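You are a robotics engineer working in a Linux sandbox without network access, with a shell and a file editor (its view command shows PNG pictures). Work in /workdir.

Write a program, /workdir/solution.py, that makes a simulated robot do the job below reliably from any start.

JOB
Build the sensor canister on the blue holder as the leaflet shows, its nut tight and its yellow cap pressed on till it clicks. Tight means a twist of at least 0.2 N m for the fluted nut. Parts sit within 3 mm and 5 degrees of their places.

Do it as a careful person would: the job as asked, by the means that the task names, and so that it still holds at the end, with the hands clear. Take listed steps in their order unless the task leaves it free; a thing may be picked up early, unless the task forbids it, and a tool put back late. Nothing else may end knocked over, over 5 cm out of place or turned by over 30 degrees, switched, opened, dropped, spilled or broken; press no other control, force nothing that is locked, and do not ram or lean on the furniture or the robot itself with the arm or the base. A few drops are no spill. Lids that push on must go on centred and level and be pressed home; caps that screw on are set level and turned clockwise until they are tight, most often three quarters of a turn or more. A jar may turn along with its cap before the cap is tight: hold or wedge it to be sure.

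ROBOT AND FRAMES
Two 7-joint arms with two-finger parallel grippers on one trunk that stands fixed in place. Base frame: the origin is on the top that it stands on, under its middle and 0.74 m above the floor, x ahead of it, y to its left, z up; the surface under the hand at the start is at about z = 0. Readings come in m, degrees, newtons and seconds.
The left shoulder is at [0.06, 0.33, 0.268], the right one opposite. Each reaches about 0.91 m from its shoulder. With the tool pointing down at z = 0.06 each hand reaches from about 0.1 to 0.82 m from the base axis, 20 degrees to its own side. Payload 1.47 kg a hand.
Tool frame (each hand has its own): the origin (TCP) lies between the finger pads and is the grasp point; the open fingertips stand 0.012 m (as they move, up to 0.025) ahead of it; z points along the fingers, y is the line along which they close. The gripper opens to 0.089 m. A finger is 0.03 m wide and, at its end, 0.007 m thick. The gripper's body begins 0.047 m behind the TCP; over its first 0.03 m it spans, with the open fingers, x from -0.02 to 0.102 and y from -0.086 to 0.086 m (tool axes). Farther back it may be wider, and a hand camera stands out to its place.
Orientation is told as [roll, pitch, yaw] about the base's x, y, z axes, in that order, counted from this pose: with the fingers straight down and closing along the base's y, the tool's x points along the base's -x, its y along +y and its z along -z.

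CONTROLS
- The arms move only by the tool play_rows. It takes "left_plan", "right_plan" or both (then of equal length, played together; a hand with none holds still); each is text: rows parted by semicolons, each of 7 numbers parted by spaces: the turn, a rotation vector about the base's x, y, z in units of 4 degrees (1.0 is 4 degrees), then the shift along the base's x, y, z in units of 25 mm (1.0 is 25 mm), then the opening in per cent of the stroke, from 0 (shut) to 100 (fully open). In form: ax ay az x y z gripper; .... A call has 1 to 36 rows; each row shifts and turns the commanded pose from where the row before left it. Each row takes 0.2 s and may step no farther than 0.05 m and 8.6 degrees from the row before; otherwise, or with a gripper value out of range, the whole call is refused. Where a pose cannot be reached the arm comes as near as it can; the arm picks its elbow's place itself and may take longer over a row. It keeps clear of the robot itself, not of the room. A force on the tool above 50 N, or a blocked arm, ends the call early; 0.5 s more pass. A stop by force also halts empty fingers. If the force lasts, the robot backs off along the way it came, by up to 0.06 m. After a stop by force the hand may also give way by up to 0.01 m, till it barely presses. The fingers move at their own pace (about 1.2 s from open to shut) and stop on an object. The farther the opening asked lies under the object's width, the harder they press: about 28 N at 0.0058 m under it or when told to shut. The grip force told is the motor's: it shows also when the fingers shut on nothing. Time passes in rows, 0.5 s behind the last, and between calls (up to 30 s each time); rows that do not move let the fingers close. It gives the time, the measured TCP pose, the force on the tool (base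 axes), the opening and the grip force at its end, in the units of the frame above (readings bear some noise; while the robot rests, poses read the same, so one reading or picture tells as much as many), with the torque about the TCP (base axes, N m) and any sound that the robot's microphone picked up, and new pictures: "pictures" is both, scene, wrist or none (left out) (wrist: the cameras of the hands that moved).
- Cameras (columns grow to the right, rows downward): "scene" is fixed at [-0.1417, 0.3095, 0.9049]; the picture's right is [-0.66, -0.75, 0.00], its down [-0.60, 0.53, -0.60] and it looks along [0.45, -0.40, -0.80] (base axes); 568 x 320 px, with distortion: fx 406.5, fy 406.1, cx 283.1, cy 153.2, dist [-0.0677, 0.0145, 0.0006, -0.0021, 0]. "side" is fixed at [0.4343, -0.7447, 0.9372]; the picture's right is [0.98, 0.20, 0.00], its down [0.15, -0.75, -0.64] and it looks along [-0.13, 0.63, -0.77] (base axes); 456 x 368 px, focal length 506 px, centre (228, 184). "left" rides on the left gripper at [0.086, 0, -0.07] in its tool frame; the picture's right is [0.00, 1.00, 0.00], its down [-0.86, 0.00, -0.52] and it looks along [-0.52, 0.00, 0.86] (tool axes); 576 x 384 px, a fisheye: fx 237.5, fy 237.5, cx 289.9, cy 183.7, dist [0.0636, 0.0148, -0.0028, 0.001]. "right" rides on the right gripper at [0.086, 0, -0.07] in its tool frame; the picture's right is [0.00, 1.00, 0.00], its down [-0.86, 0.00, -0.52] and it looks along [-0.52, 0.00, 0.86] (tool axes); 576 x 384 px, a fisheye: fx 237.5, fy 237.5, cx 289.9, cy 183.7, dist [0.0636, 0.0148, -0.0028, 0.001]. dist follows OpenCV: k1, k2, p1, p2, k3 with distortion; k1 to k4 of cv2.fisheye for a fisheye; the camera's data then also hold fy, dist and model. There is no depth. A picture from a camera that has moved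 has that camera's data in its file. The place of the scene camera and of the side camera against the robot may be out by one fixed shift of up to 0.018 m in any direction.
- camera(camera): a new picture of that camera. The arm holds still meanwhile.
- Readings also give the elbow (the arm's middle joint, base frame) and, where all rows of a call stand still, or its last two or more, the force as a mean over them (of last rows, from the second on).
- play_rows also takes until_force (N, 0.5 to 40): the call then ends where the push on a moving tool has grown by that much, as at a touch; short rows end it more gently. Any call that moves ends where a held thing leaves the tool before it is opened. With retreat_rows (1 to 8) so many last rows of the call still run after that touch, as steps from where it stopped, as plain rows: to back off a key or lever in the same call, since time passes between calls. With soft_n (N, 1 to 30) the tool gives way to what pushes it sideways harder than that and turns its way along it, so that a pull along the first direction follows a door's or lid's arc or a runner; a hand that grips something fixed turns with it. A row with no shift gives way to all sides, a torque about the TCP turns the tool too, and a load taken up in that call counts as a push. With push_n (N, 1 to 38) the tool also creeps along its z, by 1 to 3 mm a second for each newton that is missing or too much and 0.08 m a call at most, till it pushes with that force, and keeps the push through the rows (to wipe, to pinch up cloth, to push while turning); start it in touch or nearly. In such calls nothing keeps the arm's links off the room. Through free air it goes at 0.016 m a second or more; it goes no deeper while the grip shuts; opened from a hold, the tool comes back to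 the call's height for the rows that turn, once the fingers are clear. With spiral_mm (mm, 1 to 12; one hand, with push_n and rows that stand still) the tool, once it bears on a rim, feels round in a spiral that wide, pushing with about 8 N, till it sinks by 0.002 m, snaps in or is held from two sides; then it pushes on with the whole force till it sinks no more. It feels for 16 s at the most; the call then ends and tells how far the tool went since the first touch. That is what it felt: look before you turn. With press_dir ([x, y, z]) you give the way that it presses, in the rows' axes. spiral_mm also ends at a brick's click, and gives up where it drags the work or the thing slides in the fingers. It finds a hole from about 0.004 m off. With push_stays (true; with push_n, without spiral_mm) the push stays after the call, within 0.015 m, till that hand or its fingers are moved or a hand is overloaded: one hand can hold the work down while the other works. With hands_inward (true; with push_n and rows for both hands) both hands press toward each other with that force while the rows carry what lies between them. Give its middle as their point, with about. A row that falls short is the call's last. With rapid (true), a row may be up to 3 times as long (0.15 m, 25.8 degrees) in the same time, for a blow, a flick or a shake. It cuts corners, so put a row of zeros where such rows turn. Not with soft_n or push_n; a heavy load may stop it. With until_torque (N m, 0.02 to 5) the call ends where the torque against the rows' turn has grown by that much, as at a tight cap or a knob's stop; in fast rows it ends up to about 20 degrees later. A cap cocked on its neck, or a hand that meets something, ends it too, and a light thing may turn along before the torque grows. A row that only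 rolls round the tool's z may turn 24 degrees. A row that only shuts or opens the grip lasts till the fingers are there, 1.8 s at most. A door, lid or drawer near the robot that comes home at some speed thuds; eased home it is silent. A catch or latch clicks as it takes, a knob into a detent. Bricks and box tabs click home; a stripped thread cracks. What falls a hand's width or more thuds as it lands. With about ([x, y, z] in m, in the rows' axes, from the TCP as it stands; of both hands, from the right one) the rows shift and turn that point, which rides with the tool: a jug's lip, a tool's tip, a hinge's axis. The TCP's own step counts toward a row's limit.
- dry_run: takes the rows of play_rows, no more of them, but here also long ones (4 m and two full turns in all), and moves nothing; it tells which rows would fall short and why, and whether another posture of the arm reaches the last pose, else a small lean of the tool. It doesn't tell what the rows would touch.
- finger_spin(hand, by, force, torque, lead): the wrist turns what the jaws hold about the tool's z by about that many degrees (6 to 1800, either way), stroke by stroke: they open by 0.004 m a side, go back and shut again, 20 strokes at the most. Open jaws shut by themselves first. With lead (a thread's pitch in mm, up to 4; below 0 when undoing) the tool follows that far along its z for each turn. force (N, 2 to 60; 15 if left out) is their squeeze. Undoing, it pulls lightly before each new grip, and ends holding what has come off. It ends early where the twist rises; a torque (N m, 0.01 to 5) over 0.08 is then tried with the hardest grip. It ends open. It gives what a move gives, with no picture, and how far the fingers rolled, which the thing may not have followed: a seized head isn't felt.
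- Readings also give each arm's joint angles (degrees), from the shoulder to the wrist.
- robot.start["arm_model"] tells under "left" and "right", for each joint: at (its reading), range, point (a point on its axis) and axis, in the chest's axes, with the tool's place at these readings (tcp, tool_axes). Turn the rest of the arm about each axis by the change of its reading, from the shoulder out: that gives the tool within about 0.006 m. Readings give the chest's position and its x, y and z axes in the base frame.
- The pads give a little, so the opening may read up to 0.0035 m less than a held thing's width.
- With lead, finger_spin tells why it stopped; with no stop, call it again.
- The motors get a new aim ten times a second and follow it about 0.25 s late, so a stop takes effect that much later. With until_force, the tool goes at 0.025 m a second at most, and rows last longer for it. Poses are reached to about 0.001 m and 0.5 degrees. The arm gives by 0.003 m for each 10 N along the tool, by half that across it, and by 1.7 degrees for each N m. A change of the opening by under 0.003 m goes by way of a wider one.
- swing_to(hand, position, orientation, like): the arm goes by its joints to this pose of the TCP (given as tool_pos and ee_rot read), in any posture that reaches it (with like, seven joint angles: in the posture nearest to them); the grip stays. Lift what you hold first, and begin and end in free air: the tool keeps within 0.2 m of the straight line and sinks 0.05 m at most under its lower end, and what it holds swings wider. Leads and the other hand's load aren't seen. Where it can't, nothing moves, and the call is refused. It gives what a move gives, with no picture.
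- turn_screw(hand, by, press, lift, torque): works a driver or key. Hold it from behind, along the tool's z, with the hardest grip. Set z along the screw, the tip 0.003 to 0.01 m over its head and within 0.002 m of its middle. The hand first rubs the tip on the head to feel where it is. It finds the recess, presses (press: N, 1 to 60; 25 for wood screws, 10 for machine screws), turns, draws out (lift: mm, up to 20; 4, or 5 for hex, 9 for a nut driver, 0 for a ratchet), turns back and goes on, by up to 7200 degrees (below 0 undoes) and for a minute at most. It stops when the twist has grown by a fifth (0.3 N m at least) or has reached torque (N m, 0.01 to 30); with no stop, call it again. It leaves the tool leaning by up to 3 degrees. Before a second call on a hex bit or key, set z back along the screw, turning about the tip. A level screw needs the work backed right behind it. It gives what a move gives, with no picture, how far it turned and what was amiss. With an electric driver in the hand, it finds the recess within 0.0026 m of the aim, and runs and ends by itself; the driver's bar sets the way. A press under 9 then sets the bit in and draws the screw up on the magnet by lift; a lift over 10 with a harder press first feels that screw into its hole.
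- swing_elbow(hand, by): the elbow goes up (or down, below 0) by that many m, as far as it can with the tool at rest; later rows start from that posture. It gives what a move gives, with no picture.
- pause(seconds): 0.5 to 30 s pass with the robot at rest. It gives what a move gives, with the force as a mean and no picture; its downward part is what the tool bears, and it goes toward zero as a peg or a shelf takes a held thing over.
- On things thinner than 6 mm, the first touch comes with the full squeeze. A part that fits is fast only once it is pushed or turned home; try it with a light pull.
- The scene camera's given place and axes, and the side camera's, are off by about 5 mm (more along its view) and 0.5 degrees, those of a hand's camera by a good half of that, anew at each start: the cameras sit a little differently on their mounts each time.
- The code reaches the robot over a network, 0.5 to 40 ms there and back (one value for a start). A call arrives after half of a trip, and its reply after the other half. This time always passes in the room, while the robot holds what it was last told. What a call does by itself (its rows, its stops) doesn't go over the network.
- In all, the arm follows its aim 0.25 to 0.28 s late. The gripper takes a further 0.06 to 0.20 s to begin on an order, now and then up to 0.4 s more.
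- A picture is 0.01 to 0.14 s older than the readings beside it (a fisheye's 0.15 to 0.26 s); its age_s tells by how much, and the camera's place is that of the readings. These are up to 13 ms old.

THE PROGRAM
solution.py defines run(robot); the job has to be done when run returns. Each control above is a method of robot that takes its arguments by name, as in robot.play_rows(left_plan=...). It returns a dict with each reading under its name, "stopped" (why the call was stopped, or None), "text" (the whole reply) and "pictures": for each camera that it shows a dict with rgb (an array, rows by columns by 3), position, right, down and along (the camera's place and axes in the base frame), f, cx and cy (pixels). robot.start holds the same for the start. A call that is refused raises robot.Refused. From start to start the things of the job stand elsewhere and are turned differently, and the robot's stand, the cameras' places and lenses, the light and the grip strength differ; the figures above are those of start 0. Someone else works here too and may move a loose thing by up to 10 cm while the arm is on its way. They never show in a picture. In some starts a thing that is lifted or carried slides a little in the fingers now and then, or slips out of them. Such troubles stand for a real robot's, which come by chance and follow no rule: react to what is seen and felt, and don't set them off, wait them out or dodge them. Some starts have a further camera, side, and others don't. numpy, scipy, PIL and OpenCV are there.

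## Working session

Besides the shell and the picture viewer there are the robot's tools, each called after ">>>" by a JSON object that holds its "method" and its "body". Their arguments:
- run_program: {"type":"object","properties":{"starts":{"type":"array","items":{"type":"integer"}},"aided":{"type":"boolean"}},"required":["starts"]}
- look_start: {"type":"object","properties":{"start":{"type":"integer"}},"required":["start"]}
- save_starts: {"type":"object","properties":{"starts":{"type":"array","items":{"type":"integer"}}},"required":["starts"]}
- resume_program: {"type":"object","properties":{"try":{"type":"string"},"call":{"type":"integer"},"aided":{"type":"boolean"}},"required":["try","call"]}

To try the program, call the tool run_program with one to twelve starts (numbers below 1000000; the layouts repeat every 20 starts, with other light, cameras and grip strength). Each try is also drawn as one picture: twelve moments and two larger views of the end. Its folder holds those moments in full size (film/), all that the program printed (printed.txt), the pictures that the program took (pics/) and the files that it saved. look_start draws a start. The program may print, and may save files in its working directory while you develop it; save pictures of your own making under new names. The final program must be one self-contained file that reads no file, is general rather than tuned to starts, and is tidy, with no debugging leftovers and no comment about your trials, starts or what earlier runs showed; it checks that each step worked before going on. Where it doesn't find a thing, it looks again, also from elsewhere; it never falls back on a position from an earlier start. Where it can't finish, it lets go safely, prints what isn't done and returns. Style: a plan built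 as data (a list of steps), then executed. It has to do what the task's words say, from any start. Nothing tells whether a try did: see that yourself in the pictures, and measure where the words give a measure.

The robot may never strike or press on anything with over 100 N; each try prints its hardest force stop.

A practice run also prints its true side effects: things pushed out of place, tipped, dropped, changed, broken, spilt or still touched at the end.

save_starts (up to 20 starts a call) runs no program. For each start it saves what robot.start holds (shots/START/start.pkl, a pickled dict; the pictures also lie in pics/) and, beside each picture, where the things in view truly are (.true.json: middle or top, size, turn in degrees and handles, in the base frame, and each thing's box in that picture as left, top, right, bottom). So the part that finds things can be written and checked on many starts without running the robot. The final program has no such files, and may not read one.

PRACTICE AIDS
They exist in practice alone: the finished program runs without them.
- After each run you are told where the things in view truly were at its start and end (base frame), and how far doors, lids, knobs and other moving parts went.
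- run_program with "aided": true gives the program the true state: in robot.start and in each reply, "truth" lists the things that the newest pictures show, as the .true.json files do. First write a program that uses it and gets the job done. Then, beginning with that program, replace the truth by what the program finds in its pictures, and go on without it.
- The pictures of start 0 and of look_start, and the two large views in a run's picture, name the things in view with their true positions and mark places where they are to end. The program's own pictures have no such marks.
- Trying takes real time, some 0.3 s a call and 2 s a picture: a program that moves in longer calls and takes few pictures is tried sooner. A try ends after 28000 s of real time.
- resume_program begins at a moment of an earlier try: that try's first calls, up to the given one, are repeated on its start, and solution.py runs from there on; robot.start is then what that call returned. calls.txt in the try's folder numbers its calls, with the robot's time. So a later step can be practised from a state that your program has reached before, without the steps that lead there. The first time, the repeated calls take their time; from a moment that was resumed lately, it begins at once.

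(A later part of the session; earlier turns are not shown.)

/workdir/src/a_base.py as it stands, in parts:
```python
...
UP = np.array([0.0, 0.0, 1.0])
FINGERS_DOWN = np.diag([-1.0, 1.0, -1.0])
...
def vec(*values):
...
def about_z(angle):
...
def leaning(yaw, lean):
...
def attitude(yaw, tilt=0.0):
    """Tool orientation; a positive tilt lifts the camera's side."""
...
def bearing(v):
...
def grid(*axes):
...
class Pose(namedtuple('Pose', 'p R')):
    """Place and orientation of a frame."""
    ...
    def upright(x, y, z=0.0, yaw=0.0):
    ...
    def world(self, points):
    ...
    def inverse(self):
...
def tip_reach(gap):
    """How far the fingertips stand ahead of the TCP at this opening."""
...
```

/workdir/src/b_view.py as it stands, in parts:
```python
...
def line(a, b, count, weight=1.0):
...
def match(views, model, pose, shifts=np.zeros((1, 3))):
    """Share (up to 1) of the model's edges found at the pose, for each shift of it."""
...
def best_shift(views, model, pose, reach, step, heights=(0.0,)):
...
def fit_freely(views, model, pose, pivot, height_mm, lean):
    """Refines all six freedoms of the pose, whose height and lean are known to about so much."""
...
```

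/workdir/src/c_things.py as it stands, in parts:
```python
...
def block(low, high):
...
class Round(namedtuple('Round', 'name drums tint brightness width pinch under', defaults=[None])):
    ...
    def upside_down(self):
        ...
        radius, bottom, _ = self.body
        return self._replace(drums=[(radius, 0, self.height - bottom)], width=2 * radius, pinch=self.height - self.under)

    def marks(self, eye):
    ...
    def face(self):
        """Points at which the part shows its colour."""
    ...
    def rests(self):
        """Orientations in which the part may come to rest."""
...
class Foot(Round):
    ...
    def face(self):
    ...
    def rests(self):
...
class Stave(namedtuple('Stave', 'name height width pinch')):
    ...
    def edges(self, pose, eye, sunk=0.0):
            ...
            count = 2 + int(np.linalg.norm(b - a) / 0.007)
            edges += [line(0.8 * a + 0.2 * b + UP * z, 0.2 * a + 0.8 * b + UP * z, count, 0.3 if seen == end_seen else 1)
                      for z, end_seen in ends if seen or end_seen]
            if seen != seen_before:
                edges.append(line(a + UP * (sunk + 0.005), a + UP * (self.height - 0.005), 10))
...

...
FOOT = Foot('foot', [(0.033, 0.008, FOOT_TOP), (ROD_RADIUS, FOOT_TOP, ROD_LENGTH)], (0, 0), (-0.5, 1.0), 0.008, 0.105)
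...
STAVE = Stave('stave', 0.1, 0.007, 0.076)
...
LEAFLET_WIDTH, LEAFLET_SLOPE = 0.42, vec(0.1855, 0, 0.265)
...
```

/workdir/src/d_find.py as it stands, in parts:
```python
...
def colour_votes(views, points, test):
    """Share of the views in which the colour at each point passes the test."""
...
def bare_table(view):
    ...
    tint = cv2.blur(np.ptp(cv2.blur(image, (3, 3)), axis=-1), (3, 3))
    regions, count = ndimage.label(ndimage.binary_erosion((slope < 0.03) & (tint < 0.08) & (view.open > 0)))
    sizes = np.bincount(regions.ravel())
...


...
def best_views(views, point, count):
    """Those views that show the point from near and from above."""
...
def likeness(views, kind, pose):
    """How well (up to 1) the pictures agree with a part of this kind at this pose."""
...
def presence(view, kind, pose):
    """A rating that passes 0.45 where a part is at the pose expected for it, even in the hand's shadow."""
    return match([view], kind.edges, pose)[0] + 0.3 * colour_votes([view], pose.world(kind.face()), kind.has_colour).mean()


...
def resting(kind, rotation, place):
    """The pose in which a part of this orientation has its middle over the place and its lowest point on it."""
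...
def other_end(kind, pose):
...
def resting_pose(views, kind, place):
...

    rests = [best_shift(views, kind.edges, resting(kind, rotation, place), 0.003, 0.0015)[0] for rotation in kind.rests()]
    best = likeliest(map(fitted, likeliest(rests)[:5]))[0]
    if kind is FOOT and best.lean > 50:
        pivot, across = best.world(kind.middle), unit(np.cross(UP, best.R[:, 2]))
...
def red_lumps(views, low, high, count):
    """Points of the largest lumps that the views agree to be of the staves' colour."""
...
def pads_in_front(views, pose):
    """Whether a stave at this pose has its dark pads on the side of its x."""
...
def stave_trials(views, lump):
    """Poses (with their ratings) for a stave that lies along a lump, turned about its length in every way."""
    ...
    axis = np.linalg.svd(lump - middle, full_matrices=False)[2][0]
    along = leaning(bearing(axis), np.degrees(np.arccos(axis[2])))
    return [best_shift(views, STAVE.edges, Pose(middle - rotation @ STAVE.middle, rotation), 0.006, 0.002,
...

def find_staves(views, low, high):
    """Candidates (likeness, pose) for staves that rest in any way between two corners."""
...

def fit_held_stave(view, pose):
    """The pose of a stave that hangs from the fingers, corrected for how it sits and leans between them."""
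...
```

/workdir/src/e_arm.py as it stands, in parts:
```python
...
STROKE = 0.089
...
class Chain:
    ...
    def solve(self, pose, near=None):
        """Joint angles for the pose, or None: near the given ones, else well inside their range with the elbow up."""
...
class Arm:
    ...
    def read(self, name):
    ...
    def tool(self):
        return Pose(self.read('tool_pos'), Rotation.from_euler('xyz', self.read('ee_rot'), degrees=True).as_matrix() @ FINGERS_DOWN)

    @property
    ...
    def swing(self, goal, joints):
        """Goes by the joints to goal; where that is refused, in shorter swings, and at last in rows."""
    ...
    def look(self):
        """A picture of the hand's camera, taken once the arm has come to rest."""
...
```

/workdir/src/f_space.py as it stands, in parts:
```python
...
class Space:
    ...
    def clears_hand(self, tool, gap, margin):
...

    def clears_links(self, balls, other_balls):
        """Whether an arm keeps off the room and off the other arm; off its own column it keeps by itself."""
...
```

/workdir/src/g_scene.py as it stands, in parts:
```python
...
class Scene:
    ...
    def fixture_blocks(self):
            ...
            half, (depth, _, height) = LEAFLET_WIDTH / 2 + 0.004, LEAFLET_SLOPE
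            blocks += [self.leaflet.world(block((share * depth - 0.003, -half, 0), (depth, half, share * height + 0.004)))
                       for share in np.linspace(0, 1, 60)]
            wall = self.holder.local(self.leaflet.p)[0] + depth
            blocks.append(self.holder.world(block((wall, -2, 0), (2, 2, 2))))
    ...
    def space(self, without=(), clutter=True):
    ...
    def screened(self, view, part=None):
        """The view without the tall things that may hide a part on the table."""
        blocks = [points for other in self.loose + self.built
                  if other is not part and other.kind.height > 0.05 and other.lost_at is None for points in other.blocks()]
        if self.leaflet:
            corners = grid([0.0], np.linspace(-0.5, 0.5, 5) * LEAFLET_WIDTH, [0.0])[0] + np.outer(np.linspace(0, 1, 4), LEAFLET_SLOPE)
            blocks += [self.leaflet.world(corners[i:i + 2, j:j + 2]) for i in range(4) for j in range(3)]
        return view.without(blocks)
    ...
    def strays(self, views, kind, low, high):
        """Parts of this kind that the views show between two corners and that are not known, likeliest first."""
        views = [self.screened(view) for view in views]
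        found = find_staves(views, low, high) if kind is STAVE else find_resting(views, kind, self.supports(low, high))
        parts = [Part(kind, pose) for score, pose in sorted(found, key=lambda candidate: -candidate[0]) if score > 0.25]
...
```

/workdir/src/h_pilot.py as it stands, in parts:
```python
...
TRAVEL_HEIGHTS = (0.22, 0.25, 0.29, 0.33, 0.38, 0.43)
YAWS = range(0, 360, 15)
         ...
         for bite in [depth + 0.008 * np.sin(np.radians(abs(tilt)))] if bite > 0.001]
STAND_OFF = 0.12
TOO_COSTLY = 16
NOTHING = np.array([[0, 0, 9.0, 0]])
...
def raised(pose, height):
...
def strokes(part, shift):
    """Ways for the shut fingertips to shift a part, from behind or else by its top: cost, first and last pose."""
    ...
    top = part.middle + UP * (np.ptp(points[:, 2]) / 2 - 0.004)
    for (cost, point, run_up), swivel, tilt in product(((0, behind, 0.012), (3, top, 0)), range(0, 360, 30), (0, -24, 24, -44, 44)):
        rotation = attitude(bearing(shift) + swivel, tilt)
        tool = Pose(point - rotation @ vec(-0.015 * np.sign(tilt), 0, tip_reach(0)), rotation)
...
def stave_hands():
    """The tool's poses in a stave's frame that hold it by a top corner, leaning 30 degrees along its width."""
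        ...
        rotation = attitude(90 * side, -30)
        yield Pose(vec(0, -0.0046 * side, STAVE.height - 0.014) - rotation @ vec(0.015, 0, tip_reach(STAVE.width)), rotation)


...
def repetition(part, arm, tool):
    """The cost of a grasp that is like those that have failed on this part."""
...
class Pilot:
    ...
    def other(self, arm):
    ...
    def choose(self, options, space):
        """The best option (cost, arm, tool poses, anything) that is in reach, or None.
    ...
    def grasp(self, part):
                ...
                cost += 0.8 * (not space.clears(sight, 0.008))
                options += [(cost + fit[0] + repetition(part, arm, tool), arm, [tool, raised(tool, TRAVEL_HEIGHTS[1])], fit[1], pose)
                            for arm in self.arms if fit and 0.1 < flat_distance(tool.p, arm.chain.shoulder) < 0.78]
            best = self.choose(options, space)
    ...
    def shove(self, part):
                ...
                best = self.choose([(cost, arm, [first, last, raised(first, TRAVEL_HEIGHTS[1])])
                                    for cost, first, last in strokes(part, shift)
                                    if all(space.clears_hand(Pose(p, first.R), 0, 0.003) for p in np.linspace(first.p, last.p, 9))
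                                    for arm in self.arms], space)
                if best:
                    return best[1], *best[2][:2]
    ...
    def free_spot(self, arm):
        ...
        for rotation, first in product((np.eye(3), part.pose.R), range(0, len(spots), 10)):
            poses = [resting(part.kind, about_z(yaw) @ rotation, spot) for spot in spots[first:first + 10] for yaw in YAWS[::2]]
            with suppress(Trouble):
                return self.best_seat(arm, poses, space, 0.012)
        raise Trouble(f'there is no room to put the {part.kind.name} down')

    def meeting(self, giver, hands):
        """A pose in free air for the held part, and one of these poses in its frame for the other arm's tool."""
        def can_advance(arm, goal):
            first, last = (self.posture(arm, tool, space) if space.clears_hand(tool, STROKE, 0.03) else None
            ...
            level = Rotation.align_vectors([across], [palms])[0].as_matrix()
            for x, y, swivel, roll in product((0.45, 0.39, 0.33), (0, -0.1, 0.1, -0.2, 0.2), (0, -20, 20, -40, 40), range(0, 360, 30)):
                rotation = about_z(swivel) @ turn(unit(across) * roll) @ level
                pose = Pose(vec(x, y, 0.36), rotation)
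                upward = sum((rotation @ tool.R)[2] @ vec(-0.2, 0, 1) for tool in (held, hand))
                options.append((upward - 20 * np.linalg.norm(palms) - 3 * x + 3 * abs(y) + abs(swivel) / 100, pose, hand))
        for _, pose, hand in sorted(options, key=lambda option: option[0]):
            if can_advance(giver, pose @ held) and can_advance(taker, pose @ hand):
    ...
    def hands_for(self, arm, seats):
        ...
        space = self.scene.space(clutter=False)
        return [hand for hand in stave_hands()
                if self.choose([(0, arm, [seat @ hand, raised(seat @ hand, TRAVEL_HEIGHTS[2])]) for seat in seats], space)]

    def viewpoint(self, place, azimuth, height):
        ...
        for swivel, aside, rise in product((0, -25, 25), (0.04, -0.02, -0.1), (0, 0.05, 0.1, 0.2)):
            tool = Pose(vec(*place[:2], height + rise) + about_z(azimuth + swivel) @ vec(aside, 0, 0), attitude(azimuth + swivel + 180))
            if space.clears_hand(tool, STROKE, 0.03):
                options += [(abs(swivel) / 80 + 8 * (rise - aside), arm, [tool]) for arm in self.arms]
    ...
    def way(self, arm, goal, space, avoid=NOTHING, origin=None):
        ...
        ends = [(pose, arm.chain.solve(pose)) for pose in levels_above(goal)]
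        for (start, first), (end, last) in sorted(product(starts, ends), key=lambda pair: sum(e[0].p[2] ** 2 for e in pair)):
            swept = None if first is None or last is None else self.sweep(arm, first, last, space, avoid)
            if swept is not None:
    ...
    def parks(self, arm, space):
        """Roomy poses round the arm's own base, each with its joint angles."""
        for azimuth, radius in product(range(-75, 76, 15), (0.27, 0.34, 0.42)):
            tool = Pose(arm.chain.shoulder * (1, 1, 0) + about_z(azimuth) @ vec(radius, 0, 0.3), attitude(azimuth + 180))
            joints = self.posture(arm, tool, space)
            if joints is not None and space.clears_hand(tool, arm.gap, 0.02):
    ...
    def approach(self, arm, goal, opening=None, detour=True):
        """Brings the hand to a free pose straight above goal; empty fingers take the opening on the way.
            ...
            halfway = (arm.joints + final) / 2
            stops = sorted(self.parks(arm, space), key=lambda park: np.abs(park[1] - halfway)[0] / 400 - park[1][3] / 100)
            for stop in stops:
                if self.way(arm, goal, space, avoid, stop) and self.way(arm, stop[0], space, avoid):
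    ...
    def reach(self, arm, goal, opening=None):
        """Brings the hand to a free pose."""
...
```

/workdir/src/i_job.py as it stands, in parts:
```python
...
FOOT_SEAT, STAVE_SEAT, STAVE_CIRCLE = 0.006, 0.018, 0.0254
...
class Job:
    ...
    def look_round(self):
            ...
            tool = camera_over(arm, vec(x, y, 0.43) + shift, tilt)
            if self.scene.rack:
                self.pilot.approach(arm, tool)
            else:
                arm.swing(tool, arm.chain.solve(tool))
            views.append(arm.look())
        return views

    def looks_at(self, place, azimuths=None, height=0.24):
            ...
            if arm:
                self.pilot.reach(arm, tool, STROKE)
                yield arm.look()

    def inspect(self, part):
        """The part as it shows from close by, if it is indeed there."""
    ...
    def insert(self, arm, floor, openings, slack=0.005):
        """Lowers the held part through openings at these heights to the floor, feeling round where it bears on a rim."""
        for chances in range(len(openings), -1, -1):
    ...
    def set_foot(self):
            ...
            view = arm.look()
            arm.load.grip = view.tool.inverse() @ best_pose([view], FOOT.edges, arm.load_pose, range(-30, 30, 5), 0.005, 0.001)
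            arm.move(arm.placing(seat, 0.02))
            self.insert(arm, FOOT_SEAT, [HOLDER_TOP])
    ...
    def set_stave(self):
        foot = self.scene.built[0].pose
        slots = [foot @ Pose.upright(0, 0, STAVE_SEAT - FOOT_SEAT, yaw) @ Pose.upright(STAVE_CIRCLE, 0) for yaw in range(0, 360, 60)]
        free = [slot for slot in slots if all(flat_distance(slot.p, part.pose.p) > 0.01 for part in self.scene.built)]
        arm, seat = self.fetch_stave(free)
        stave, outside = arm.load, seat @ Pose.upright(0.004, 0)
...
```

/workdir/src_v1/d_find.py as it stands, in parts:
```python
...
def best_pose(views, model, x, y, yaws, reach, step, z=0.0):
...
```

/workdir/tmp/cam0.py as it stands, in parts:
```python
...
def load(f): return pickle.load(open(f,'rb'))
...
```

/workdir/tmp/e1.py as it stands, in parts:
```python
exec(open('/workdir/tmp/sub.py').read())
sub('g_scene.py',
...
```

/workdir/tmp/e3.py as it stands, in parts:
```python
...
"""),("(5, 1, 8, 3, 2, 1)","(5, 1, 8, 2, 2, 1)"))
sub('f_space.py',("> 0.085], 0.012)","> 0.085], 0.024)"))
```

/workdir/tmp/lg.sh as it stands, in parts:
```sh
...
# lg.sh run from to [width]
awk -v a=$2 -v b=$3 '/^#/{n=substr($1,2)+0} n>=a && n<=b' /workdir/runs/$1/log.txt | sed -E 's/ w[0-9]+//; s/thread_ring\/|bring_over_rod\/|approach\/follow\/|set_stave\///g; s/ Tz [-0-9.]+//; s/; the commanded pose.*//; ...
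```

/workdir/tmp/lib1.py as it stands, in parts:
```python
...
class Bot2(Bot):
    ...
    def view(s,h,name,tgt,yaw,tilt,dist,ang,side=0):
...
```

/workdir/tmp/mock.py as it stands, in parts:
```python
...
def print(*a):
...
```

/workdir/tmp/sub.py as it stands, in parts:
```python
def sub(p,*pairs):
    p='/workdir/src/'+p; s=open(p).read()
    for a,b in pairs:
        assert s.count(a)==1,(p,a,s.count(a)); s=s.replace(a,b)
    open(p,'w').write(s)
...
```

```bash
cd /workdir; cat src/a_base.py src/b_view.py; cat build.sh
```

```text
"""Builds the sensor canister on its holder with two arms and their hand cameras.

Lengths are in metres and angles in degrees unless a name says otherwise.
"""
import re
from collections import namedtuple
from contextlib import contextmanager, suppress
from copy import copy
from functools import lru_cache
from itertools import product

import cv2
import numpy as np
from scipy import ndimage
from scipy.optimize import least_squares
from scipy.spatial.transform import Rotation

cv2.setNumThreads(1)

MM = 1e-3
UP = np.array([0.0, 0.0, 1.0])
FINGERS_DOWN = np.diag([-1.0, 1.0, -1.0])


class Trouble(Exception):
    """A step cannot be finished."""


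# ---------------------------------------------------------------- geometry

def vec(*values):
    return np.array(values, float)


def unit(v):
    return v / (np.linalg.norm(v, axis=-1, keepdims=True) + 1e-12)


def turn(rotvec):
    return cv2.Rodrigues(np.radians(np.asarray(rotvec, float)))[0]


def turn_between(a, b):
    """Rotation vector that takes orientation a to b."""
    return Rotation.from_matrix(b @ a.T).as_rotvec(degrees=True)


def about_z(angle):
    return turn([0, 0, angle])


def leaning(yaw, lean):
    return about_z(yaw) @ turn([0, lean, 0])


def attitude(yaw, tilt=0.0):
    """Tool orientation; a positive tilt lifts the camera's side."""
    return leaning(yaw, tilt) @ FINGERS_DOWN


def wrap(angle, period=360.0):
    return (angle + period / 2) % period - period / 2


def bearing(v):
    return np.degrees(np.arctan2(v[1], v[0]))


def roll_pitch_yaw(rotation):
    yaw = bearing(rotation[:, 0])
    rest = about_z(-yaw) @ rotation
    return [float(angle) for angle in (bearing([rest[1, 1], -rest[1, 2]]), bearing([rest[0, 0], -rest[2, 0]]), yaw)]


def flat_distance(a, b):
    return np.linalg.norm((np.asarray(a) - b)[..., :2], axis=-1)


def square(middle, reach):
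    """Two opposite corners of a square on the table."""
    return middle[:2] - reach, middle[:2] + reach


def grid(*axes):
    return np.stack(np.meshgrid(*axes, indexing='ij'), -1)


class Pose(namedtuple('Pose', 'p R')):
    """Place and orientation of a frame."""

    @staticmethod
    def upright(x, y, z=0.0, yaw=0.0):
        return Pose(vec(x, y, z), about_z(yaw))

    @property
    def yaw(self):
        return bearing(self.R[:, 0])

    @property
    def lean(self):
        return np.degrees(np.arccos(np.clip(self.R[2, 2], -1, 1)))

    def world(self, points):
        return np.asarray(points) @ self.R.T + self.p

    def local(self, points):
        return (np.asarray(points) - self.p) @ self.R

    def shifted(self, offset):
        return Pose(self.p + offset, self.R)

    def backed(self, distance):
        return self.shifted(-distance * self.R[:, 2])

    def turned(self, rotvec, pivot):
        rotation = turn(rotvec)
        return Pose(pivot + rotation @ (self.p - pivot), rotation @ self.R)

    def inverse(self):
        return Pose(-self.p @ self.R, self.R.T)

    def __matmul__(self, other):
        return Pose(self.world(other.p), self.R @ other.R)


# ---------------------------------------------------------------- the hand's shape

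def tip_reach(gap):
    """How far the fingertips stand ahead of the TCP at this opening."""
    return 0.0252 - 0.059 + np.sqrt(0.059 ** 2 - ((gap - 0.015) / 2) ** 2)


def hand_boxes(gap):
    """The hand as boxes (lowest corner, highest corner) in the tool frame."""
    g, tip = gap / 2 / MM, tip_reach(gap) / MM
    elbow = 57 + 0.75 * g
    finger = [(-15, g, tip - 41, 15, g + 7, tip),
              (-9, g, tip - 41, 9, g + 14, tip - 10),
              (-11, g - 2, tip - 56, 11, g + 24, tip - 38),
              (-9, 0, -75, 9, (g + 24 + elbow) / 2, tip - 52),
              (-9, 0, -85, 9, elbow, tip - 62)]
    other = [(x0, -y1, z0, x1, -y0, z1) for x0, y0, z0, x1, y1, z1 in finger]
    body = [(-29, -55, -85, 29, 55, -47),
            (-38, -55, -155, 38, 55, -85),
            (-61, -18, -126, -30, 18, -79),
            (30, -12, -135, 85, 12, -90),
            (76, -16, -77, 103, 16, -64),
            (71, -16, -104, 113, 16, -77)]
    return np.array(finger + other + body).reshape(-1, 2, 3) * MM


def box_corners(boxes):
    pick = grid(*[[0, 1]] * 3).reshape(8, 3)
    return boxes[:, :1] + pick * (boxes[:, 1:] - boxes[:, :1])


# ---------------------------------------------------------------- pictures

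CAMERA_MOUNT = Pose(vec(0.086, 0, -0.07), turn([0, -31.2, 0]) @ about_z(90))


class Lens:
    """A hand camera: its fisheye model and its mount, which calibration corrects."""

    def __init__(self, picture):
        self.focal = vec(picture['f'], picture['fy'])
        self.centre = vec(picture['cx'], picture['cy'])
        self.dist = np.asarray(picture['dist'], float)
        self.correct(np.zeros(6))

    def correct(self, error):
        self.error = np.array(error)
        self.mount = CAMERA_MOUNT @ Pose(self.error[:3] * MM, turn(self.error[3:]))

    def project(self, points):
        radial = np.hypot(points[..., 0], points[..., 1]) + 1e-9
        angle = np.minimum(np.arctan2(radial, points[..., 2]), 1.5)
        a2, k = angle * angle, self.dist
        scale = angle * (1 + a2 * (k[0] + a2 * (k[1] + a2 * (k[2] + a2 * k[3])))) / radial
        return points[..., :2] * scale[..., None] * self.focal + self.centre


def sample(image, uv, interpolation=cv2.INTER_LINEAR):
    """Values of the image at pixel places of any shape; zero outside it."""
    flat = uv.reshape(-1, 2).astype(np.float32)
    padded = np.pad(flat, ((0, 256 - len(flat) % 256), (0, 0))).reshape(-1, 256, 2)
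    values = cv2.remap(image, padded, None, interpolation)
    return values.reshape(-1, *image.shape[2:])[:len(flat)].reshape(uv.shape[:-1] + image.shape[2:])


class View:
    """One hand picture, scaled so that the table is white."""

    def __init__(self, lens, rgb, tool, gap):
        self.lens, self.tool, self.gap = lens, tool, gap
        self.image = cv2.GaussianBlur(rgb.astype(np.float32) + 12, (0, 0), 0.6)
        self.open = np.zeros(rgb.shape[:2], np.uint8)
        cv2.circle(self.open, tuple(int(c) for c in lens.centre), rgb.shape[1] // 2 - 8, 1, -1)
        self.open[:2] = self.open[-2:] = 0
        self.field = self.open.copy()
        for corners in box_corners(hand_boxes(gap))[:11]:
            self.hide(tool.world(corners), 7)
        table = grid(np.arange(0.1, 0.55, 0.01), np.arange(-0.55, 0.35, 0.01), [0.0]).reshape(-1, 3)
        table = sample(self.image, self.project(table[self.shows(table)]))
        self.image /= np.median(table if len(table) > 100 else self.image[self.open > 0], 0)

    @property
    def camera(self):
        return self.tool @ self.lens.mount

    def project(self, points):
        return self.lens.project(self.camera.local(points))

    def unmasked(self):
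        """The same view with the hand not masked."""
        twin = copy(self)
        twin.open = self.field.copy()
        return twin

    def without(self, blocks):
        """The same view with these convex blocks masked."""
        twin = copy(self)
        twin.open = self.open.copy()
        for points in blocks:
            twin.hide(points, 2)
        return twin

    def hide(self, points, margin=3):
        """Masks what the convex hull of these points covers."""
        hull = cv2.convexHull(self.project(points).reshape(-1, 2).round().astype(np.int32))
        cv2.fillConvexPoly(self.open, hull, 0)
        cv2.polylines(self.open, [hull], True, 0, 2 * margin)

    def shows(self, points):
        return sample(self.open, self.project(points), cv2.INTER_NEAREST) > 0

    def colours(self, points):
        """Logarithms of red, green and blue."""
        return np.log(sample(self.image, self.project(points)) + 1e-3)

    def edges_in_picture(self, points, tangents):
        """Pixel places of edge points, and normals that point to the right of the edges' run."""
        uv = self.project(points)
        run = unit(self.project(points + 1e-4 * tangents) - uv)
        return uv, np.stack([-run[..., 1], run[..., 0]], -1)

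    def contrast(self, uv, normals):
        """The colour step across edges, and the brightness there."""
        a, b = sample(self.image, uv + 0.75 * normals), sample(self.image, uv - 0.75 * normals)
        return np.sqrt(((a - b) ** 2).mean(-1)), (a + b).mean(-1) / 2 + 0.02


# ---------------------------------------------------------------- fitting edge models

Edges = namedtuple('Edges', 'points tangents weights')


def join(*edges):
    return Edges(*(np.concatenate(field) for field in zip(*edges)))


def line(a, b, count, weight=1.0):
    a, b = np.asarray(a, float), np.asarray(b, float)
    return Edges(np.linspace(a, b, count), np.tile(unit(b - a), (count, 1)), np.full(count, weight))


def circle(radius, z, count=36, weight=1.0):
    a = np.arange(count) * 2 * np.pi / count
    c, s, zero = np.cos(a), np.sin(a), np.zeros(count)
    return Edges(np.c_[radius * c, radius * s, zero + z], np.c_[-s, c, zero], zero + weight)


def moved(edges, pose):
    return Edges(pose.world(edges.points), edges.tangents @ pose.R.T, edges.weights)


def edge_support(view, edges, shifts=np.zeros((1, 3)), faint=0.05):
    """For each shift of the model: the weight of edges that the picture bears out, and of those in view."""
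    uv, normals = view.edges_in_picture(edges.points + shifts[:, None], edges.tangents)
    across, level = view.contrast(uv, normals)
    along, _ = view.contrast(uv, normals[..., ::-1] * (1, -1))
    weights = edges.weights * sample(view.open, uv, cv2.INTER_NEAREST)
    borne = (across ** 2 - along ** 2) / (across ** 2 + along ** 2 + (faint * level) ** 2)
    return (borne * weights).sum(1), weights.sum(1)


def match(views, model, pose, shifts=np.zeros((1, 3))):
    """Share (up to 1) of the model's edges found at the pose, for each shift of it."""
    borne, seen = sum(np.array(edge_support(v, model(pose, v.camera.p), shifts)) for v in views)
    return borne / (seen + 5)


def evidence(views, model, pose):
    """The weight of the model's edges that are found less that of the missing ones: to tell models apart."""
    borne, seen = sum(np.array(edge_support(v, model(pose, v.camera.p))) for v in views)
    return float(borne[0] - 0.4 * seen[0])


def best_shift(views, model, pose, reach, step, heights=(0.0,)):
    steps = np.arange(-reach, reach + step / 2, step)
    shifts = grid(steps, steps, heights).reshape(-1, 3)
    scores = match(views, model, pose, shifts)
    return pose.shifted(shifts[scores.argmax()]), scores.max()


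def nearest_edges(view, edges, reach):
    """The strongest colour step within reach (pixels) of each edge point: place, normal, weight."""
    uv, normals = view.edges_in_picture(edges.points, edges.tangents)
    offsets = np.arange(-reach - 0.5, reach + 0.51, 0.5)
    strength, level = view.contrast(uv[:, None] + offsets[:, None] * normals[:, None], normals[:, None])
    peak = (strength[:, 1:-1] >= strength[:, :-2]) & (strength[:, 1:-1] >= strength[:, 2:])
    rating = peak * np.sqrt(strength[:, 1:-1]) * np.exp(-0.5 * (offsets[1:-1] / reach) ** 2)
    rows, best = np.arange(len(uv)), rating.argmax(1) + 1
    before, top, after = (strength[rows, best + k] for k in (-1, 0, 1))
    offset = offsets[best] + 0.25 * np.clip((before - after) / (before - 2 * top + after - 1e-9), -2, 2)
    weights = edges.weights * (rating.max(1) > 0) * top ** 2 / (top ** 2 + (0.06 * level[rows, best]) ** 2)
    return uv + offset[:, None] * normals, normals, weights * sample(view.open, uv, cv2.INTER_NEAREST)


def fit_edges(views, model, pose_of, spread, reaches=(2.5, 1.5)):
    """Adjusts the parameters of pose_of, from zero, until the model's edges lie on those of the pictures."""
    x = np.zeros(len(spread))
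    for reach in reaches:
        pose = pose_of(x)
        shapes = [model(pose, v.camera.p) for v in views]
        found = [nearest_edges(v, e, reach) for v, e in zip(views, shapes)]
        points = [pose.local(e.points) for e in shapes]

        def misses(y):
            at = pose_of(y)
            return np.concatenate([((v.project(at.world(p)) - uv) * normals).sum(1) * weights
                                   for v, p, (uv, normals, weights) in zip(views, points, found)]
                                  + [0.3 * y / spread])

        x = least_squares(misses, x, loss='cauchy', f_scale=0.4, x_scale=spread, max_nfev=15).x
    return x


def best_pose(views, model, pose, yaws, reach, step):
    """Shifts and turns the pose over the table to where the model fits best."""
    pose, _ = max((best_shift(views, model, pose.turned(UP * yaw, pose.p), reach, step) for yaw in yaws),
                  key=lambda trial: trial[1])

    def pose_of(x):
        return pose.turned(UP * x[2], pose.p).shifted(vec(x[0], x[1], 0) * MM)
    return pose_of(fit_edges(views, model, pose_of, vec(5, 5, 5)))


def fit_freely(views, model, pose, pivot, height_mm, lean):
    """Refines all six freedoms of the pose, whose height and lean are known to about so much."""
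    def pose_of(x):
        return pose.turned(x[3:], pivot).shifted(x[:3] * MM)
    return pose_of(fit_edges(views, model, pose_of, vec(5, 5, height_mm, lean, lean, 10), (4, 2.5, 1.5)))
#!/bin/bash
# ./build.sh [dev [extra.py]]
cd /workdir
if [ "$1" = dev ]; then cat src/*.py tmp/hooks.py $2 > solution.py; else cat src/*.py > solution.py; fi
python -c "import ast;ast.parse(open('solution.py').read())" && wc -l solution.py
```

```bash
cd /workdir; awk 'length>120{print FILENAME":"FNR": "length}' src/*.py | tr '\n' ' '; cat src/*.py > tmp/all.py; python - <<'E'
import re,ast,collections
s=open('/workdir/tmp/all.py').read(); t=ast.parse(s)
w=collections.Counter(re.findall(r'[A-Za-z_]\w*',s))
names=set()
for n in ast.walk(t):
    if isinstance(n,(ast.FunctionDef,ast.ClassDef)): names.add(n.name)
    if isinstance(n,ast.Name) and isinstance(n.ctx,ast.Store): names.add(n.id)
    if isinstance(n,ast.alias): names.add(n.asname or n.name)
    if isinstance(n,ast.arg): names.add(n.arg)
print([n for n in names if w[n]<2])
for f in ast.walk(t):
    if isinstance(f,ast.FunctionDef):
        st={n.id for n in ast.walk(f) if isinstance(n,ast.Name) and isinstance(n.ctx,ast.Store)}|{a.arg for a in f.args.args}
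        ld={n.id for n in ast.walk(f) if isinstance(n,ast.Name) and isinstance(n.ctx,ast.Load)}
        if st-ld-{'_','self'}: print(f.name,st-ld-{'_','self'})
E
```

```text
src/c_things.py:91: 121 src/c_things.py:157: 121 src/d_find.py:184: 123 src/d_find.py:241: 122 src/d_find.py:304: 124 src/e_arm.py:76: 132 src/g_scene.py:55: 122 src/g_scene.py:80: 123 src/g_scene.py:82: 134 src/h_pilot.py:78: 132 src/h_pilot.py:88: 125 src/h_pilot.py:174: 133 src/h_pilot.py:195: 130 src/h_pilot.py:237: 128 src/h_pilot.py:254: 135 src/h_pilot.py:258: 122 src/h_pilot.py:268: 123 src/h_pilot.py:274: 136 src/h_pilot.py:306: 125 src/h_pilot.py:321: 121 src/h_pilot.py:356: 122 src/i_job.py:202: 121 src/i_job.py:285: 127 src/i_job.py:300: 133 ['__matmul__']
leaflet_edges {'eye'}
finger_edges {'eye'}
bare_table {'count'}
lower_edge {'eye'}
```

```bash
cd /workdir; cat > tmp/e5.py <<'E'
exec(open('/workdir/tmp/sub.py').read())
sub('c_things.py',
("""        return self._replace(drums=[(radius, 0, self.height - bottom)], width=2 * radius, pinch=self.height - self.under)
""","""        drums = [(radius, 0, self.height - bottom)]
        return self._replace(drums=drums, width=2 * radius, pinch=self.height - self.under)
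"""),
("""            edges += [line(0.8 * a + 0.2 * b + UP * z, 0.2 * a + 0.8 * b + UP * z, count, 0.3 if seen == end_seen else 1)
                      for z, end_seen in ends if seen or end_seen]
""","""            first, last = 0.8 * a + 0.2 * b, 0.2 * a + 0.8 * b
            edges += [line(first + UP * z, last + UP * z, count, 0.3 if seen == end_seen else 1)
                      for z, end_seen in ends if seen or end_seen]
"""))
sub('d_find.py',
("""    return match([view], kind.edges, pose)[0] + 0.3 * colour_votes([view], pose.world(kind.face()), kind.has_colour).mean()
""","""    colour = colour_votes([view], pose.world(kind.face()), kind.has_colour).mean()
    return match([view], kind.edges, pose)[0] + 0.3 * colour
"""),
("""    rests = [best_shift(views, kind.edges, resting(kind, rotation, place), 0.003, 0.0015)[0] for rotation in kind.rests()]
""","""    rests = [best_shift(views, kind.edges, resting(kind, rotation, place), 0.003, 0.0015)[0]
             for rotation in kind.rests()]
"""),
("regions, count = ndimage.label(ndimage.binary_erosion((slope < 0.03) & (tint < 0.08) & (view.open > 0)))",
 "regions, _ = ndimage.label(ndimage.binary_erosion((slope < 0.03) & (tint < 0.08) & (view.open > 0)))"),
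("along = leaning(bearing(axis), np.degrees(np.arccos(axis[2])))","along = leaning(bearing(axis), bearing([axis[2], np.hypot(*axis[:2])]))"))
between('d_find.py',"def find_staves(","def fit_held_stave(",'''def fit_stave(views, pose):
    """Refines a stave's pose, with its pads on the right side and its origin at its lower end."""
    middle = pose.world(STAVE.middle)
    pose = fit_freely(views, STAVE.edges, pose, middle, 5, 10)
    if not pads_in_front(views, pose):
        pose = fit_freely(views, STAVE.edges, pose @ Pose.upright(0, 0, 0, 180), middle, 5, 10)
    return other_end(STAVE, pose) if pose.lean > 90 else pose


def find_staves(views, low, high):
    """Candidates (likeness, pose) for staves that rest in any way between two corners."""
    found = []
    for lump in red_lumps(views, low, high, 5):
        near, (levels, sizes) = best_views(views, lump.mean(0), 3), np.unique(lump[:, 2], return_counts=True)
        widest_layer = lump[lump[:, 2] == levels[sizes.argmax()]]
        for points in (lump, widest_layer) if near else ():
            trials = sorted(stave_trials(near, points), key=lambda trial: -trial[1])
            poses = [fit_stave(near, pose) for pose, _ in trials[:3]]
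            found += [(likeness(near, STAVE, pose), pose) for pose in poses]
    return found


''')
sub('e_arm.py',
("""        return Pose(self.read('tool_pos'), Rotation.from_euler('xyz', self.read('ee_rot'), degrees=True).as_matrix() @ FINGERS_DOWN)
""","""        rotation = Rotation.from_euler('xyz', self.read('ee_rot'), degrees=True).as_matrix()
        return Pose(self.read('tool_pos'), rotation @ FINGERS_DOWN)
"""))
sub('g_scene.py',
("""            blocks += [self.leaflet.world(block((share * depth - 0.003, -half, 0), (depth, half, share * height + 0.004)))
                       for share in np.linspace(0, 1, 60)]
""","""            blocks += [self.leaflet.world(block((s * depth - 0.003, -half, 0), (depth, half, s * height + 0.004)))
                       for s in np.linspace(0, 1, 60)]
"""),
("""        blocks = [points for other in self.loose + self.built
                  if other is not part and other.kind.height > 0.05 and other.lost_at is None for points in other.blocks()]
""","""        tall = [other for other in self.loose + self.built if other.kind.height > 0.05 and other.lost_at is None]
        blocks = [points for other in tall if other is not part for points in other.blocks()]
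"""),
("""            corners = grid([0.0], np.linspace(-0.5, 0.5, 5) * LEAFLET_WIDTH, [0.0])[0] + np.outer(np.linspace(0, 1, 4), LEAFLET_SLOPE)
""","""            lower_edge = grid([0.0], np.linspace(-0.5, 0.5, 5) * LEAFLET_WIDTH, [0.0])[0]
            corners = lower_edge + np.outer(np.linspace(0, 1, 4), LEAFLET_SLOPE)
"""),
("""        views = [self.screened(view) for view in views]
""","""        if not views:
            return []
        views = [self.screened(view) for view in views]
"""))
sub('h_pilot.py',
("""    for (cost, point, run_up), swivel, tilt in product(((0, behind, 0.012), (3, top, 0)), range(0, 360, 30), (0, -24, 24, -44, 44)):
""","""    contacts = (0, behind, 0.012), (3, top, 0)
    for (cost, point, run_up), swivel, tilt in product(contacts, range(0, 360, 30), (0, -24, 24, -44, 44)):
"""),
("""        yield Pose(vec(0, -0.0046 * side, STAVE.height - 0.014) - rotation @ vec(0.015, 0, tip_reach(STAVE.width)), rotation)
""","""        corner = vec(0, -0.0046 * side, STAVE.height - 0.014)
        yield Pose(corner - rotation @ vec(0.015, 0, tip_reach(STAVE.width)), rotation)
"""),
("""                options += [(cost + fit[0] + repetition(part, arm, tool), arm, [tool, raised(tool, TRAVEL_HEIGHTS[1])], fit[1], pose)
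""","""                tools = [tool, raised(tool, TRAVEL_HEIGHTS[1])]
                options += [(cost + fit[0] + repetition(part, arm, tool), arm, tools, fit[1], pose)
"""),
("""                                    for cost, first, last in strokes(part, shift)
                                    if all(space.clears_hand(Pose(p, first.R), 0, 0.003) for p in np.linspace(first.p, last.p, 9))
                                    for arm in self.arms], space)
""","""                                    for cost, first, last in strokes(part, shift) if space.clears_stroke(first, last)
                                    for arm in self.arms], space)
"""),
("""            poses = [resting(part.kind, about_z(yaw) @ rotation, spot) for spot in spots[first:first + 10] for yaw in YAWS[::2]]
""","""            poses = [resting(part.kind, about_z(yaw) @ rotation, spot)
                     for spot in spots[first:first + 10] for yaw in YAWS[::2]]
"""),
("""            for x, y, swivel, roll in product((0.45, 0.39, 0.33), (0, -0.1, 0.1, -0.2, 0.2), (0, -20, 20, -40, 40), range(0, 360, 30)):
""","""            for (x, y), swivel, roll in product(MEETING_PLACES, (0, -20, 20, -40, 40), range(0, 360, 30)):
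"""),
("STAND_OFF = 0.12\n","MEETING_PLACES = list(product((0.45, 0.39, 0.33), (0, -0.1, 0.1, -0.2, 0.2)))\nSTAND_OFF = 0.12\n"),
("""                options.append((upward - 20 * np.linalg.norm(palms) - 3 * x + 3 * abs(y) + abs(swivel) / 100, pose, hand))
""","""                cost = upward - 20 * np.linalg.norm(palms) - 3 * x + 3 * abs(y) + abs(swivel) / 100
                options.append((cost, pose, hand))
"""),
("""        return [hand for hand in stave_hands()
                if self.choose([(0, arm, [seat @ hand, raised(seat @ hand, TRAVEL_HEIGHTS[2])]) for seat in seats], space)]
""","""        return [hand for hand in stave_hands() if self.choose(
            [(0, arm, [seat @ hand, raised(seat @ hand, TRAVEL_HEIGHTS[2])]) for seat in seats], space)]
"""),
("""            tool = Pose(vec(*place[:2], height + rise) + about_z(azimuth + swivel) @ vec(aside, 0, 0), attitude(azimuth + swivel + 180))
""","""            point = vec(*place[:2], height + rise) + about_z(azimuth + swivel) @ vec(aside, 0, 0)
            tool = Pose(point, attitude(azimuth + swivel + 180))
"""),
("""        for (start, first), (end, last) in sorted(product(starts, ends), key=lambda pair: sum(e[0].p[2] ** 2 for e in pair)):
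""","""        pairs = sorted(product(starts, ends), key=lambda pair: sum(pose.p[2] ** 2 for pose, _ in pair))
        for (start, first), (end, last) in pairs:
"""),
("""            tool = Pose(arm.chain.shoulder * (1, 1, 0) + about_z(azimuth) @ vec(radius, 0, 0.3), attitude(azimuth + 180))
""","""            point = arm.chain.shoulder * (1, 1, 0) + about_z(azimuth) @ vec(radius, 0, 0.3)
            tool = Pose(point, attitude(azimuth + 180))
"""),
("""            stops = sorted(self.parks(arm, space), key=lambda park: np.abs(park[1] - halfway)[0] / 400 - park[1][3] / 100)
""","""            stops = sorted(self.parks(arm, space), key=lambda park: abs(park[1] - halfway)[0] / 4 - park[1][3])
"""))
sub('f_space.py',('''    def clears_links(''','''    def clears_stroke(self, first, last):
        """Whether the shut hand gets straight from one pose to the other."""
        return all(self.clears_hand(Pose(point, first.R), 0, 0.003) for point in np.linspace(first.p, last.p, 9))

    def clears_links('''))
sub('i_job.py',
('''"""Lowers the held part through openings at these heights to the floor, feeling round where it bears on a rim."""''','''"""Lowers the held part through openings at these heights to the floor, feeling round on their rims."""'''),
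("""            arm.load.grip = view.tool.inverse() @ best_pose([view], FOOT.edges, arm.load_pose, range(-30, 30, 5), 0.005, 0.001)
""","""            hanging = best_pose([view], FOOT.edges, arm.load_pose, range(-30, 30, 5), 0.005, 0.001)
            arm.load.grip = view.tool.inverse() @ hanging
"""),
("""        slots = [foot @ Pose.upright(0, 0, STAVE_SEAT - FOOT_SEAT, yaw) @ Pose.upright(STAVE_CIRCLE, 0) for yaw in range(0, 360, 60)]
""","""        slots = [foot @ Pose.upright(0, 0, STAVE_SEAT - FOOT_SEAT, yaw) @ Pose.upright(STAVE_CIRCLE, 0)
                 for yaw in range(0, 360, 60)]
"""),
("""            if arm:
                self.pilot.reach(arm, tool, STROKE)
                yield arm.look()
""","""            if arm:
                with suppress(Trouble):
                    self.pilot.reach(arm, tool, STROKE)
                    yield arm.look()
"""),
("""            if self.scene.rack:
                self.pilot.approach(arm, tool)
            else:
                arm.swing(tool, arm.chain.solve(tool))
            views.append(arm.look())
""","""            with suppress(Trouble):
                if self.scene.rack:
                    self.pilot.approach(arm, tool, STROKE)
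                else:
                    arm.swing(tool, arm.chain.solve(tool))
                views.append(arm.look())
"""))
E
python tmp/e5.py; awk 'length>120{print FILENAME":"FNR": "length}' src/*.py | tr '\n' ' '; grep -h "held" runs/027*/log.txt | awk '{m=0; for(i=1;i<=NF;i++) if($i=="axes)"){x=$(i+1);y=$(i+2);z=$(i+3)} if (x*x+y*y+z*z>9) print}' | cut -c1-120; grep -h "presence" runs/027*/log.txt | awk '$NF<0.62{print $2,$NF}' | sort | uniq -c
```

```text
      1 confirm/seen_in 0.36
      1 confirm/seen_in 0.52
      3 confirm/seen_in 0.53
      2 confirm/seen_in 0.54
      1 confirm/seen_in 0.56
      2 confirm/seen_in 0.58
      1 confirm/seen_in 0.59
      4 confirm/seen_in 0.61
      1 press_cap/confirm/seen_in 0.47
      1 press_cap/confirm/seen_in 0.52
      1 press_cap/confirm/seen_in 0.57
      1 press_cap/confirm/seen_in 0.61
      1 take/sight 0.0
      1 take/sight 0.01
```

```bash
cd /workdir; cat > tmp/e6.py <<'E'
exec(open('/workdir/tmp/sub.py').read())
sub('i_job.py',("""            with suppress(Trouble):
                if self.scene.rack:
                    self.pilot.approach(arm, tool, STROKE)
                else:
                    arm.swing(tool, arm.chain.solve(tool))
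                views.append(arm.look())
""","""            if self.scene.rack:
                with suppress(Trouble):
                    self.pilot.approach(arm, tool, STROKE)
            else:
                arm.swing(tool, arm.chain.solve(tool))
            views.append(arm.look())
"""))
E
python tmp/e6.py; cat > tmp/pres.py <<'E'
import glob,sys,re,collections,numpy as np
D=collections.defaultdict(list)
for f in glob.glob('/workdir/runs/%s/log.txt'%sys.argv[1]):
    for l in open(f):
        if l.startswith('=='): st=re.sub(r' cpu.*|\d|first |second |thread on |the ','',l[3:].strip())
        if l.startswith('    presence'): w=l.split(); D[st,w[1].split('/')[-1]].append((float(w[-1]),f.split('start')[1][:-8]))
for k,v in D.items(): v.sort(); print(k,len(v),'med %.2f'%v[len(v)//2][0],v[:3])
E
python tmp/pres.py '027*'
```

```text
('set foot into holder', 'sight') 11 med 0.93 [(0.88, '41'), (0.89, '44'), (0.89, '53')]
('set foot into holder', 'seen_in') 10 med 0.95 [(0.92, '41'), (0.92, '58'), (0.93, '43')]
('ballast disc', 'sight') 42 med 1.02 [(0.0, '44'), (0.97, '41'), (0.99, '43')]
('ballast disc', 'seen_in') 20 med 0.69 [(0.61, '49'), (0.62, '41'), (0.62, '42')]
('spacer', 'sight') 20 med 1.00 [(0.82, '58'), (0.86, '42'), (0.87, '41')]
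('spacer', 'seen_in') 10 med 0.78 [(0.65, '43'), (0.7, '45'), (0.73, '50')]
('battery', 'sight') 20 med 1.01 [(0.96, '45'), (0.98, '53'), (0.99, '41')]
('battery', 'seen_in') 10 med 0.65 [(0.54, '42'), (0.61, '53'), (0.62, '44')]
('logger board', 'sight') 22 med 1.02 [(0.94, '44'), (0.95, '41'), (0.95, '49')]
('logger board', 'seen_in') 10 med 0.59 [(0.53, '41'), (0.53, '58'), (0.54, '42')]
('set stave , pads outward', 'seen_in') 61 med 0.81 [(0.36, '53'), (0.71, '53'), (0.72, '42')]
('put lid on', 'sight') 20 med 0.85 [(0.77, '45'), (0.81, '42'), (0.82, '42')]
('put lid on', 'seen_in') 10 med 0.69 [(0.52, '50'), (0.53, '58'), (0.58, '42')]
('put nut on', 'sight') 22 med 1.04 [(0.01, '53'), (0.75, '47'), (0.86, '49')]
('put nut on', 'seen_in') 10 med 0.85 [(0.68, '43'), (0.81, '41'), (0.84, '47')]
('tighten nut', 'seen_in') 10 med 0.77 [(0.62, '53'), (0.67, '50'), (0.68, '58')]
('put cap on', 'sight') 20 med 0.94 [(0.87, '45'), (0.87, '53'), (0.9, '44')]
('put cap on', 'seen_in') 10 med 0.84 [(0.74, '58'), (0.76, '45'), (0.77, '53')]
('press cap till it clicks', 'seen_in') 10 med 0.62 [(0.47, '42'), (0.52, '49'), (0.57, '53')]
```

```bash
cd /workdir; grep -n -B12 -A6 "seen_in 0.36" runs/027_start53/log.txt | sed -E 's/ t[0-9.]+ w[0-9]+//; s/ err [-0-9. ]*\| [-0-9. ]* F/ F/; s/ Tz [-0-9.]*//; s/the force on the tool changed by as much as was asked/TOUCH/; s/; the commanded.*//' | cut -c1-200
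```

```text
142-#108 r approach/swing p 226.7 -95.4 330.0 F 0.6 -0.4 0.2 gap 6.7 J 63 -14 2 115 -12 107 -25
143-#109 r  p 227.0 -95.7 329.8 F -0.6 0.5 -0.5 gap 6.7 J 63 -14 2 115 -12 107 -25
144-   held force stave truth-belief (tool axes) -0.4 0.1 0.2 tilt 1 yaw -91.0 178.8
145-   stave fit -0.62 0.00 0.01
146-#110 r move p 227.2 -95.8 242.9 F 1.3 0.0 0.5 gap 6.7 J 62 -13 2 128 -11 93 -23
147-#111 r feel p 232.0 -94.9 161.6 F 0.6 -0.9 0.2 gap 6.7 J 61 -7 2 136 -12 79 -21
148-#112 r insert/lower/feel p 231.5 -95.6 147.4 F -0.1 -0.9 0.5 gap 6.7 J 61 -6 2 137 -12 77 -20 stopped in row 11 (right hand): TOUCH
149-#113 r insert/feel_round/bear_down p 235.7 -91.4 133.6 F -2.6 2.0 3.6 gap 7.1 J 59 -3 3 137 -12 74 -21 the right tool went since the first touch: [0.0042, 0.004, 0.0]
150-#114 r insert/lower/feel p 235.7 -91.6 133.6 F -1.0 1.4 1.0 gap 7.1 J 59 -3 3 137 -12 74 -21 stopped in row 3 (right hand): TOUCH
151-#115 r release/set_fingers p 235.8 -93.0 133.6 F -1.3 -0.2 0.2 gap 11.5 J 59 -3 4 137 -13 74 -20
152-#116 r confirm/move p 237.5 -91.6 219.1 F -0.9 -0.5 -0.8 gap 11.9 J 59 -10 4 129 -12 89 -23
153-#117 r confirm p 237.6 -91.5 219.5 F 0.7 -0.5 0.0 gap 11.9 J 59 -10 4 129 -12 89 -23
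154:    presence confirm/seen_in 0.36
155-#118 r confirm/looks_at/reach/approach p 237.5 -91.6 219.3 F -0.1 1.0 0.1 gap 88.6 J 59 -10 4 129 -12 89 -23
156-#119 r confirm/looks_at/reach/approach/swing p 200.4 -73.5 240.4 F 0.5 -0.3 -0.2 gap 88.6 J 61 -36 0 147 0 69 -79
157-#120 r confirm/looks_at p 200.5 -73.8 240.1 F -0.2 0.1 0.1 gap 88.6 J 61 -36 0 147 0 69 -79
158-    presence confirm/seen_in 0.71
159-== set stave 2, pads outward cpu 40
160-   GRASP stave right tilt -30 open 36 at 351.5 -359.7 54.0 lean 0
```

```bash
cd /workdir; timeout 500 python tmp/mock.py 5 18 | cut -c1-200; rm -rf src_v2f; cp -r src src_v2f; ./build.sh dev
```

```text
5 sim 482 cpu 8.8 Rfoo-16 ~r ~l Rdis Rdis+8 Rspa Rbat Rboa Rsta Rsta Rsta Rsta Rsta Rsta Rlid Rnut' Rcap-16
18 sim 468 cpu 8.0 Lfoo Ldis Rdis-32 ~r Rspa ~l Lbat ~l Lboa Rsta ~r Rsta Rsta Rsta Rsta Rsta Rlid Rnut Rcap+8'
2153 solution.py
```

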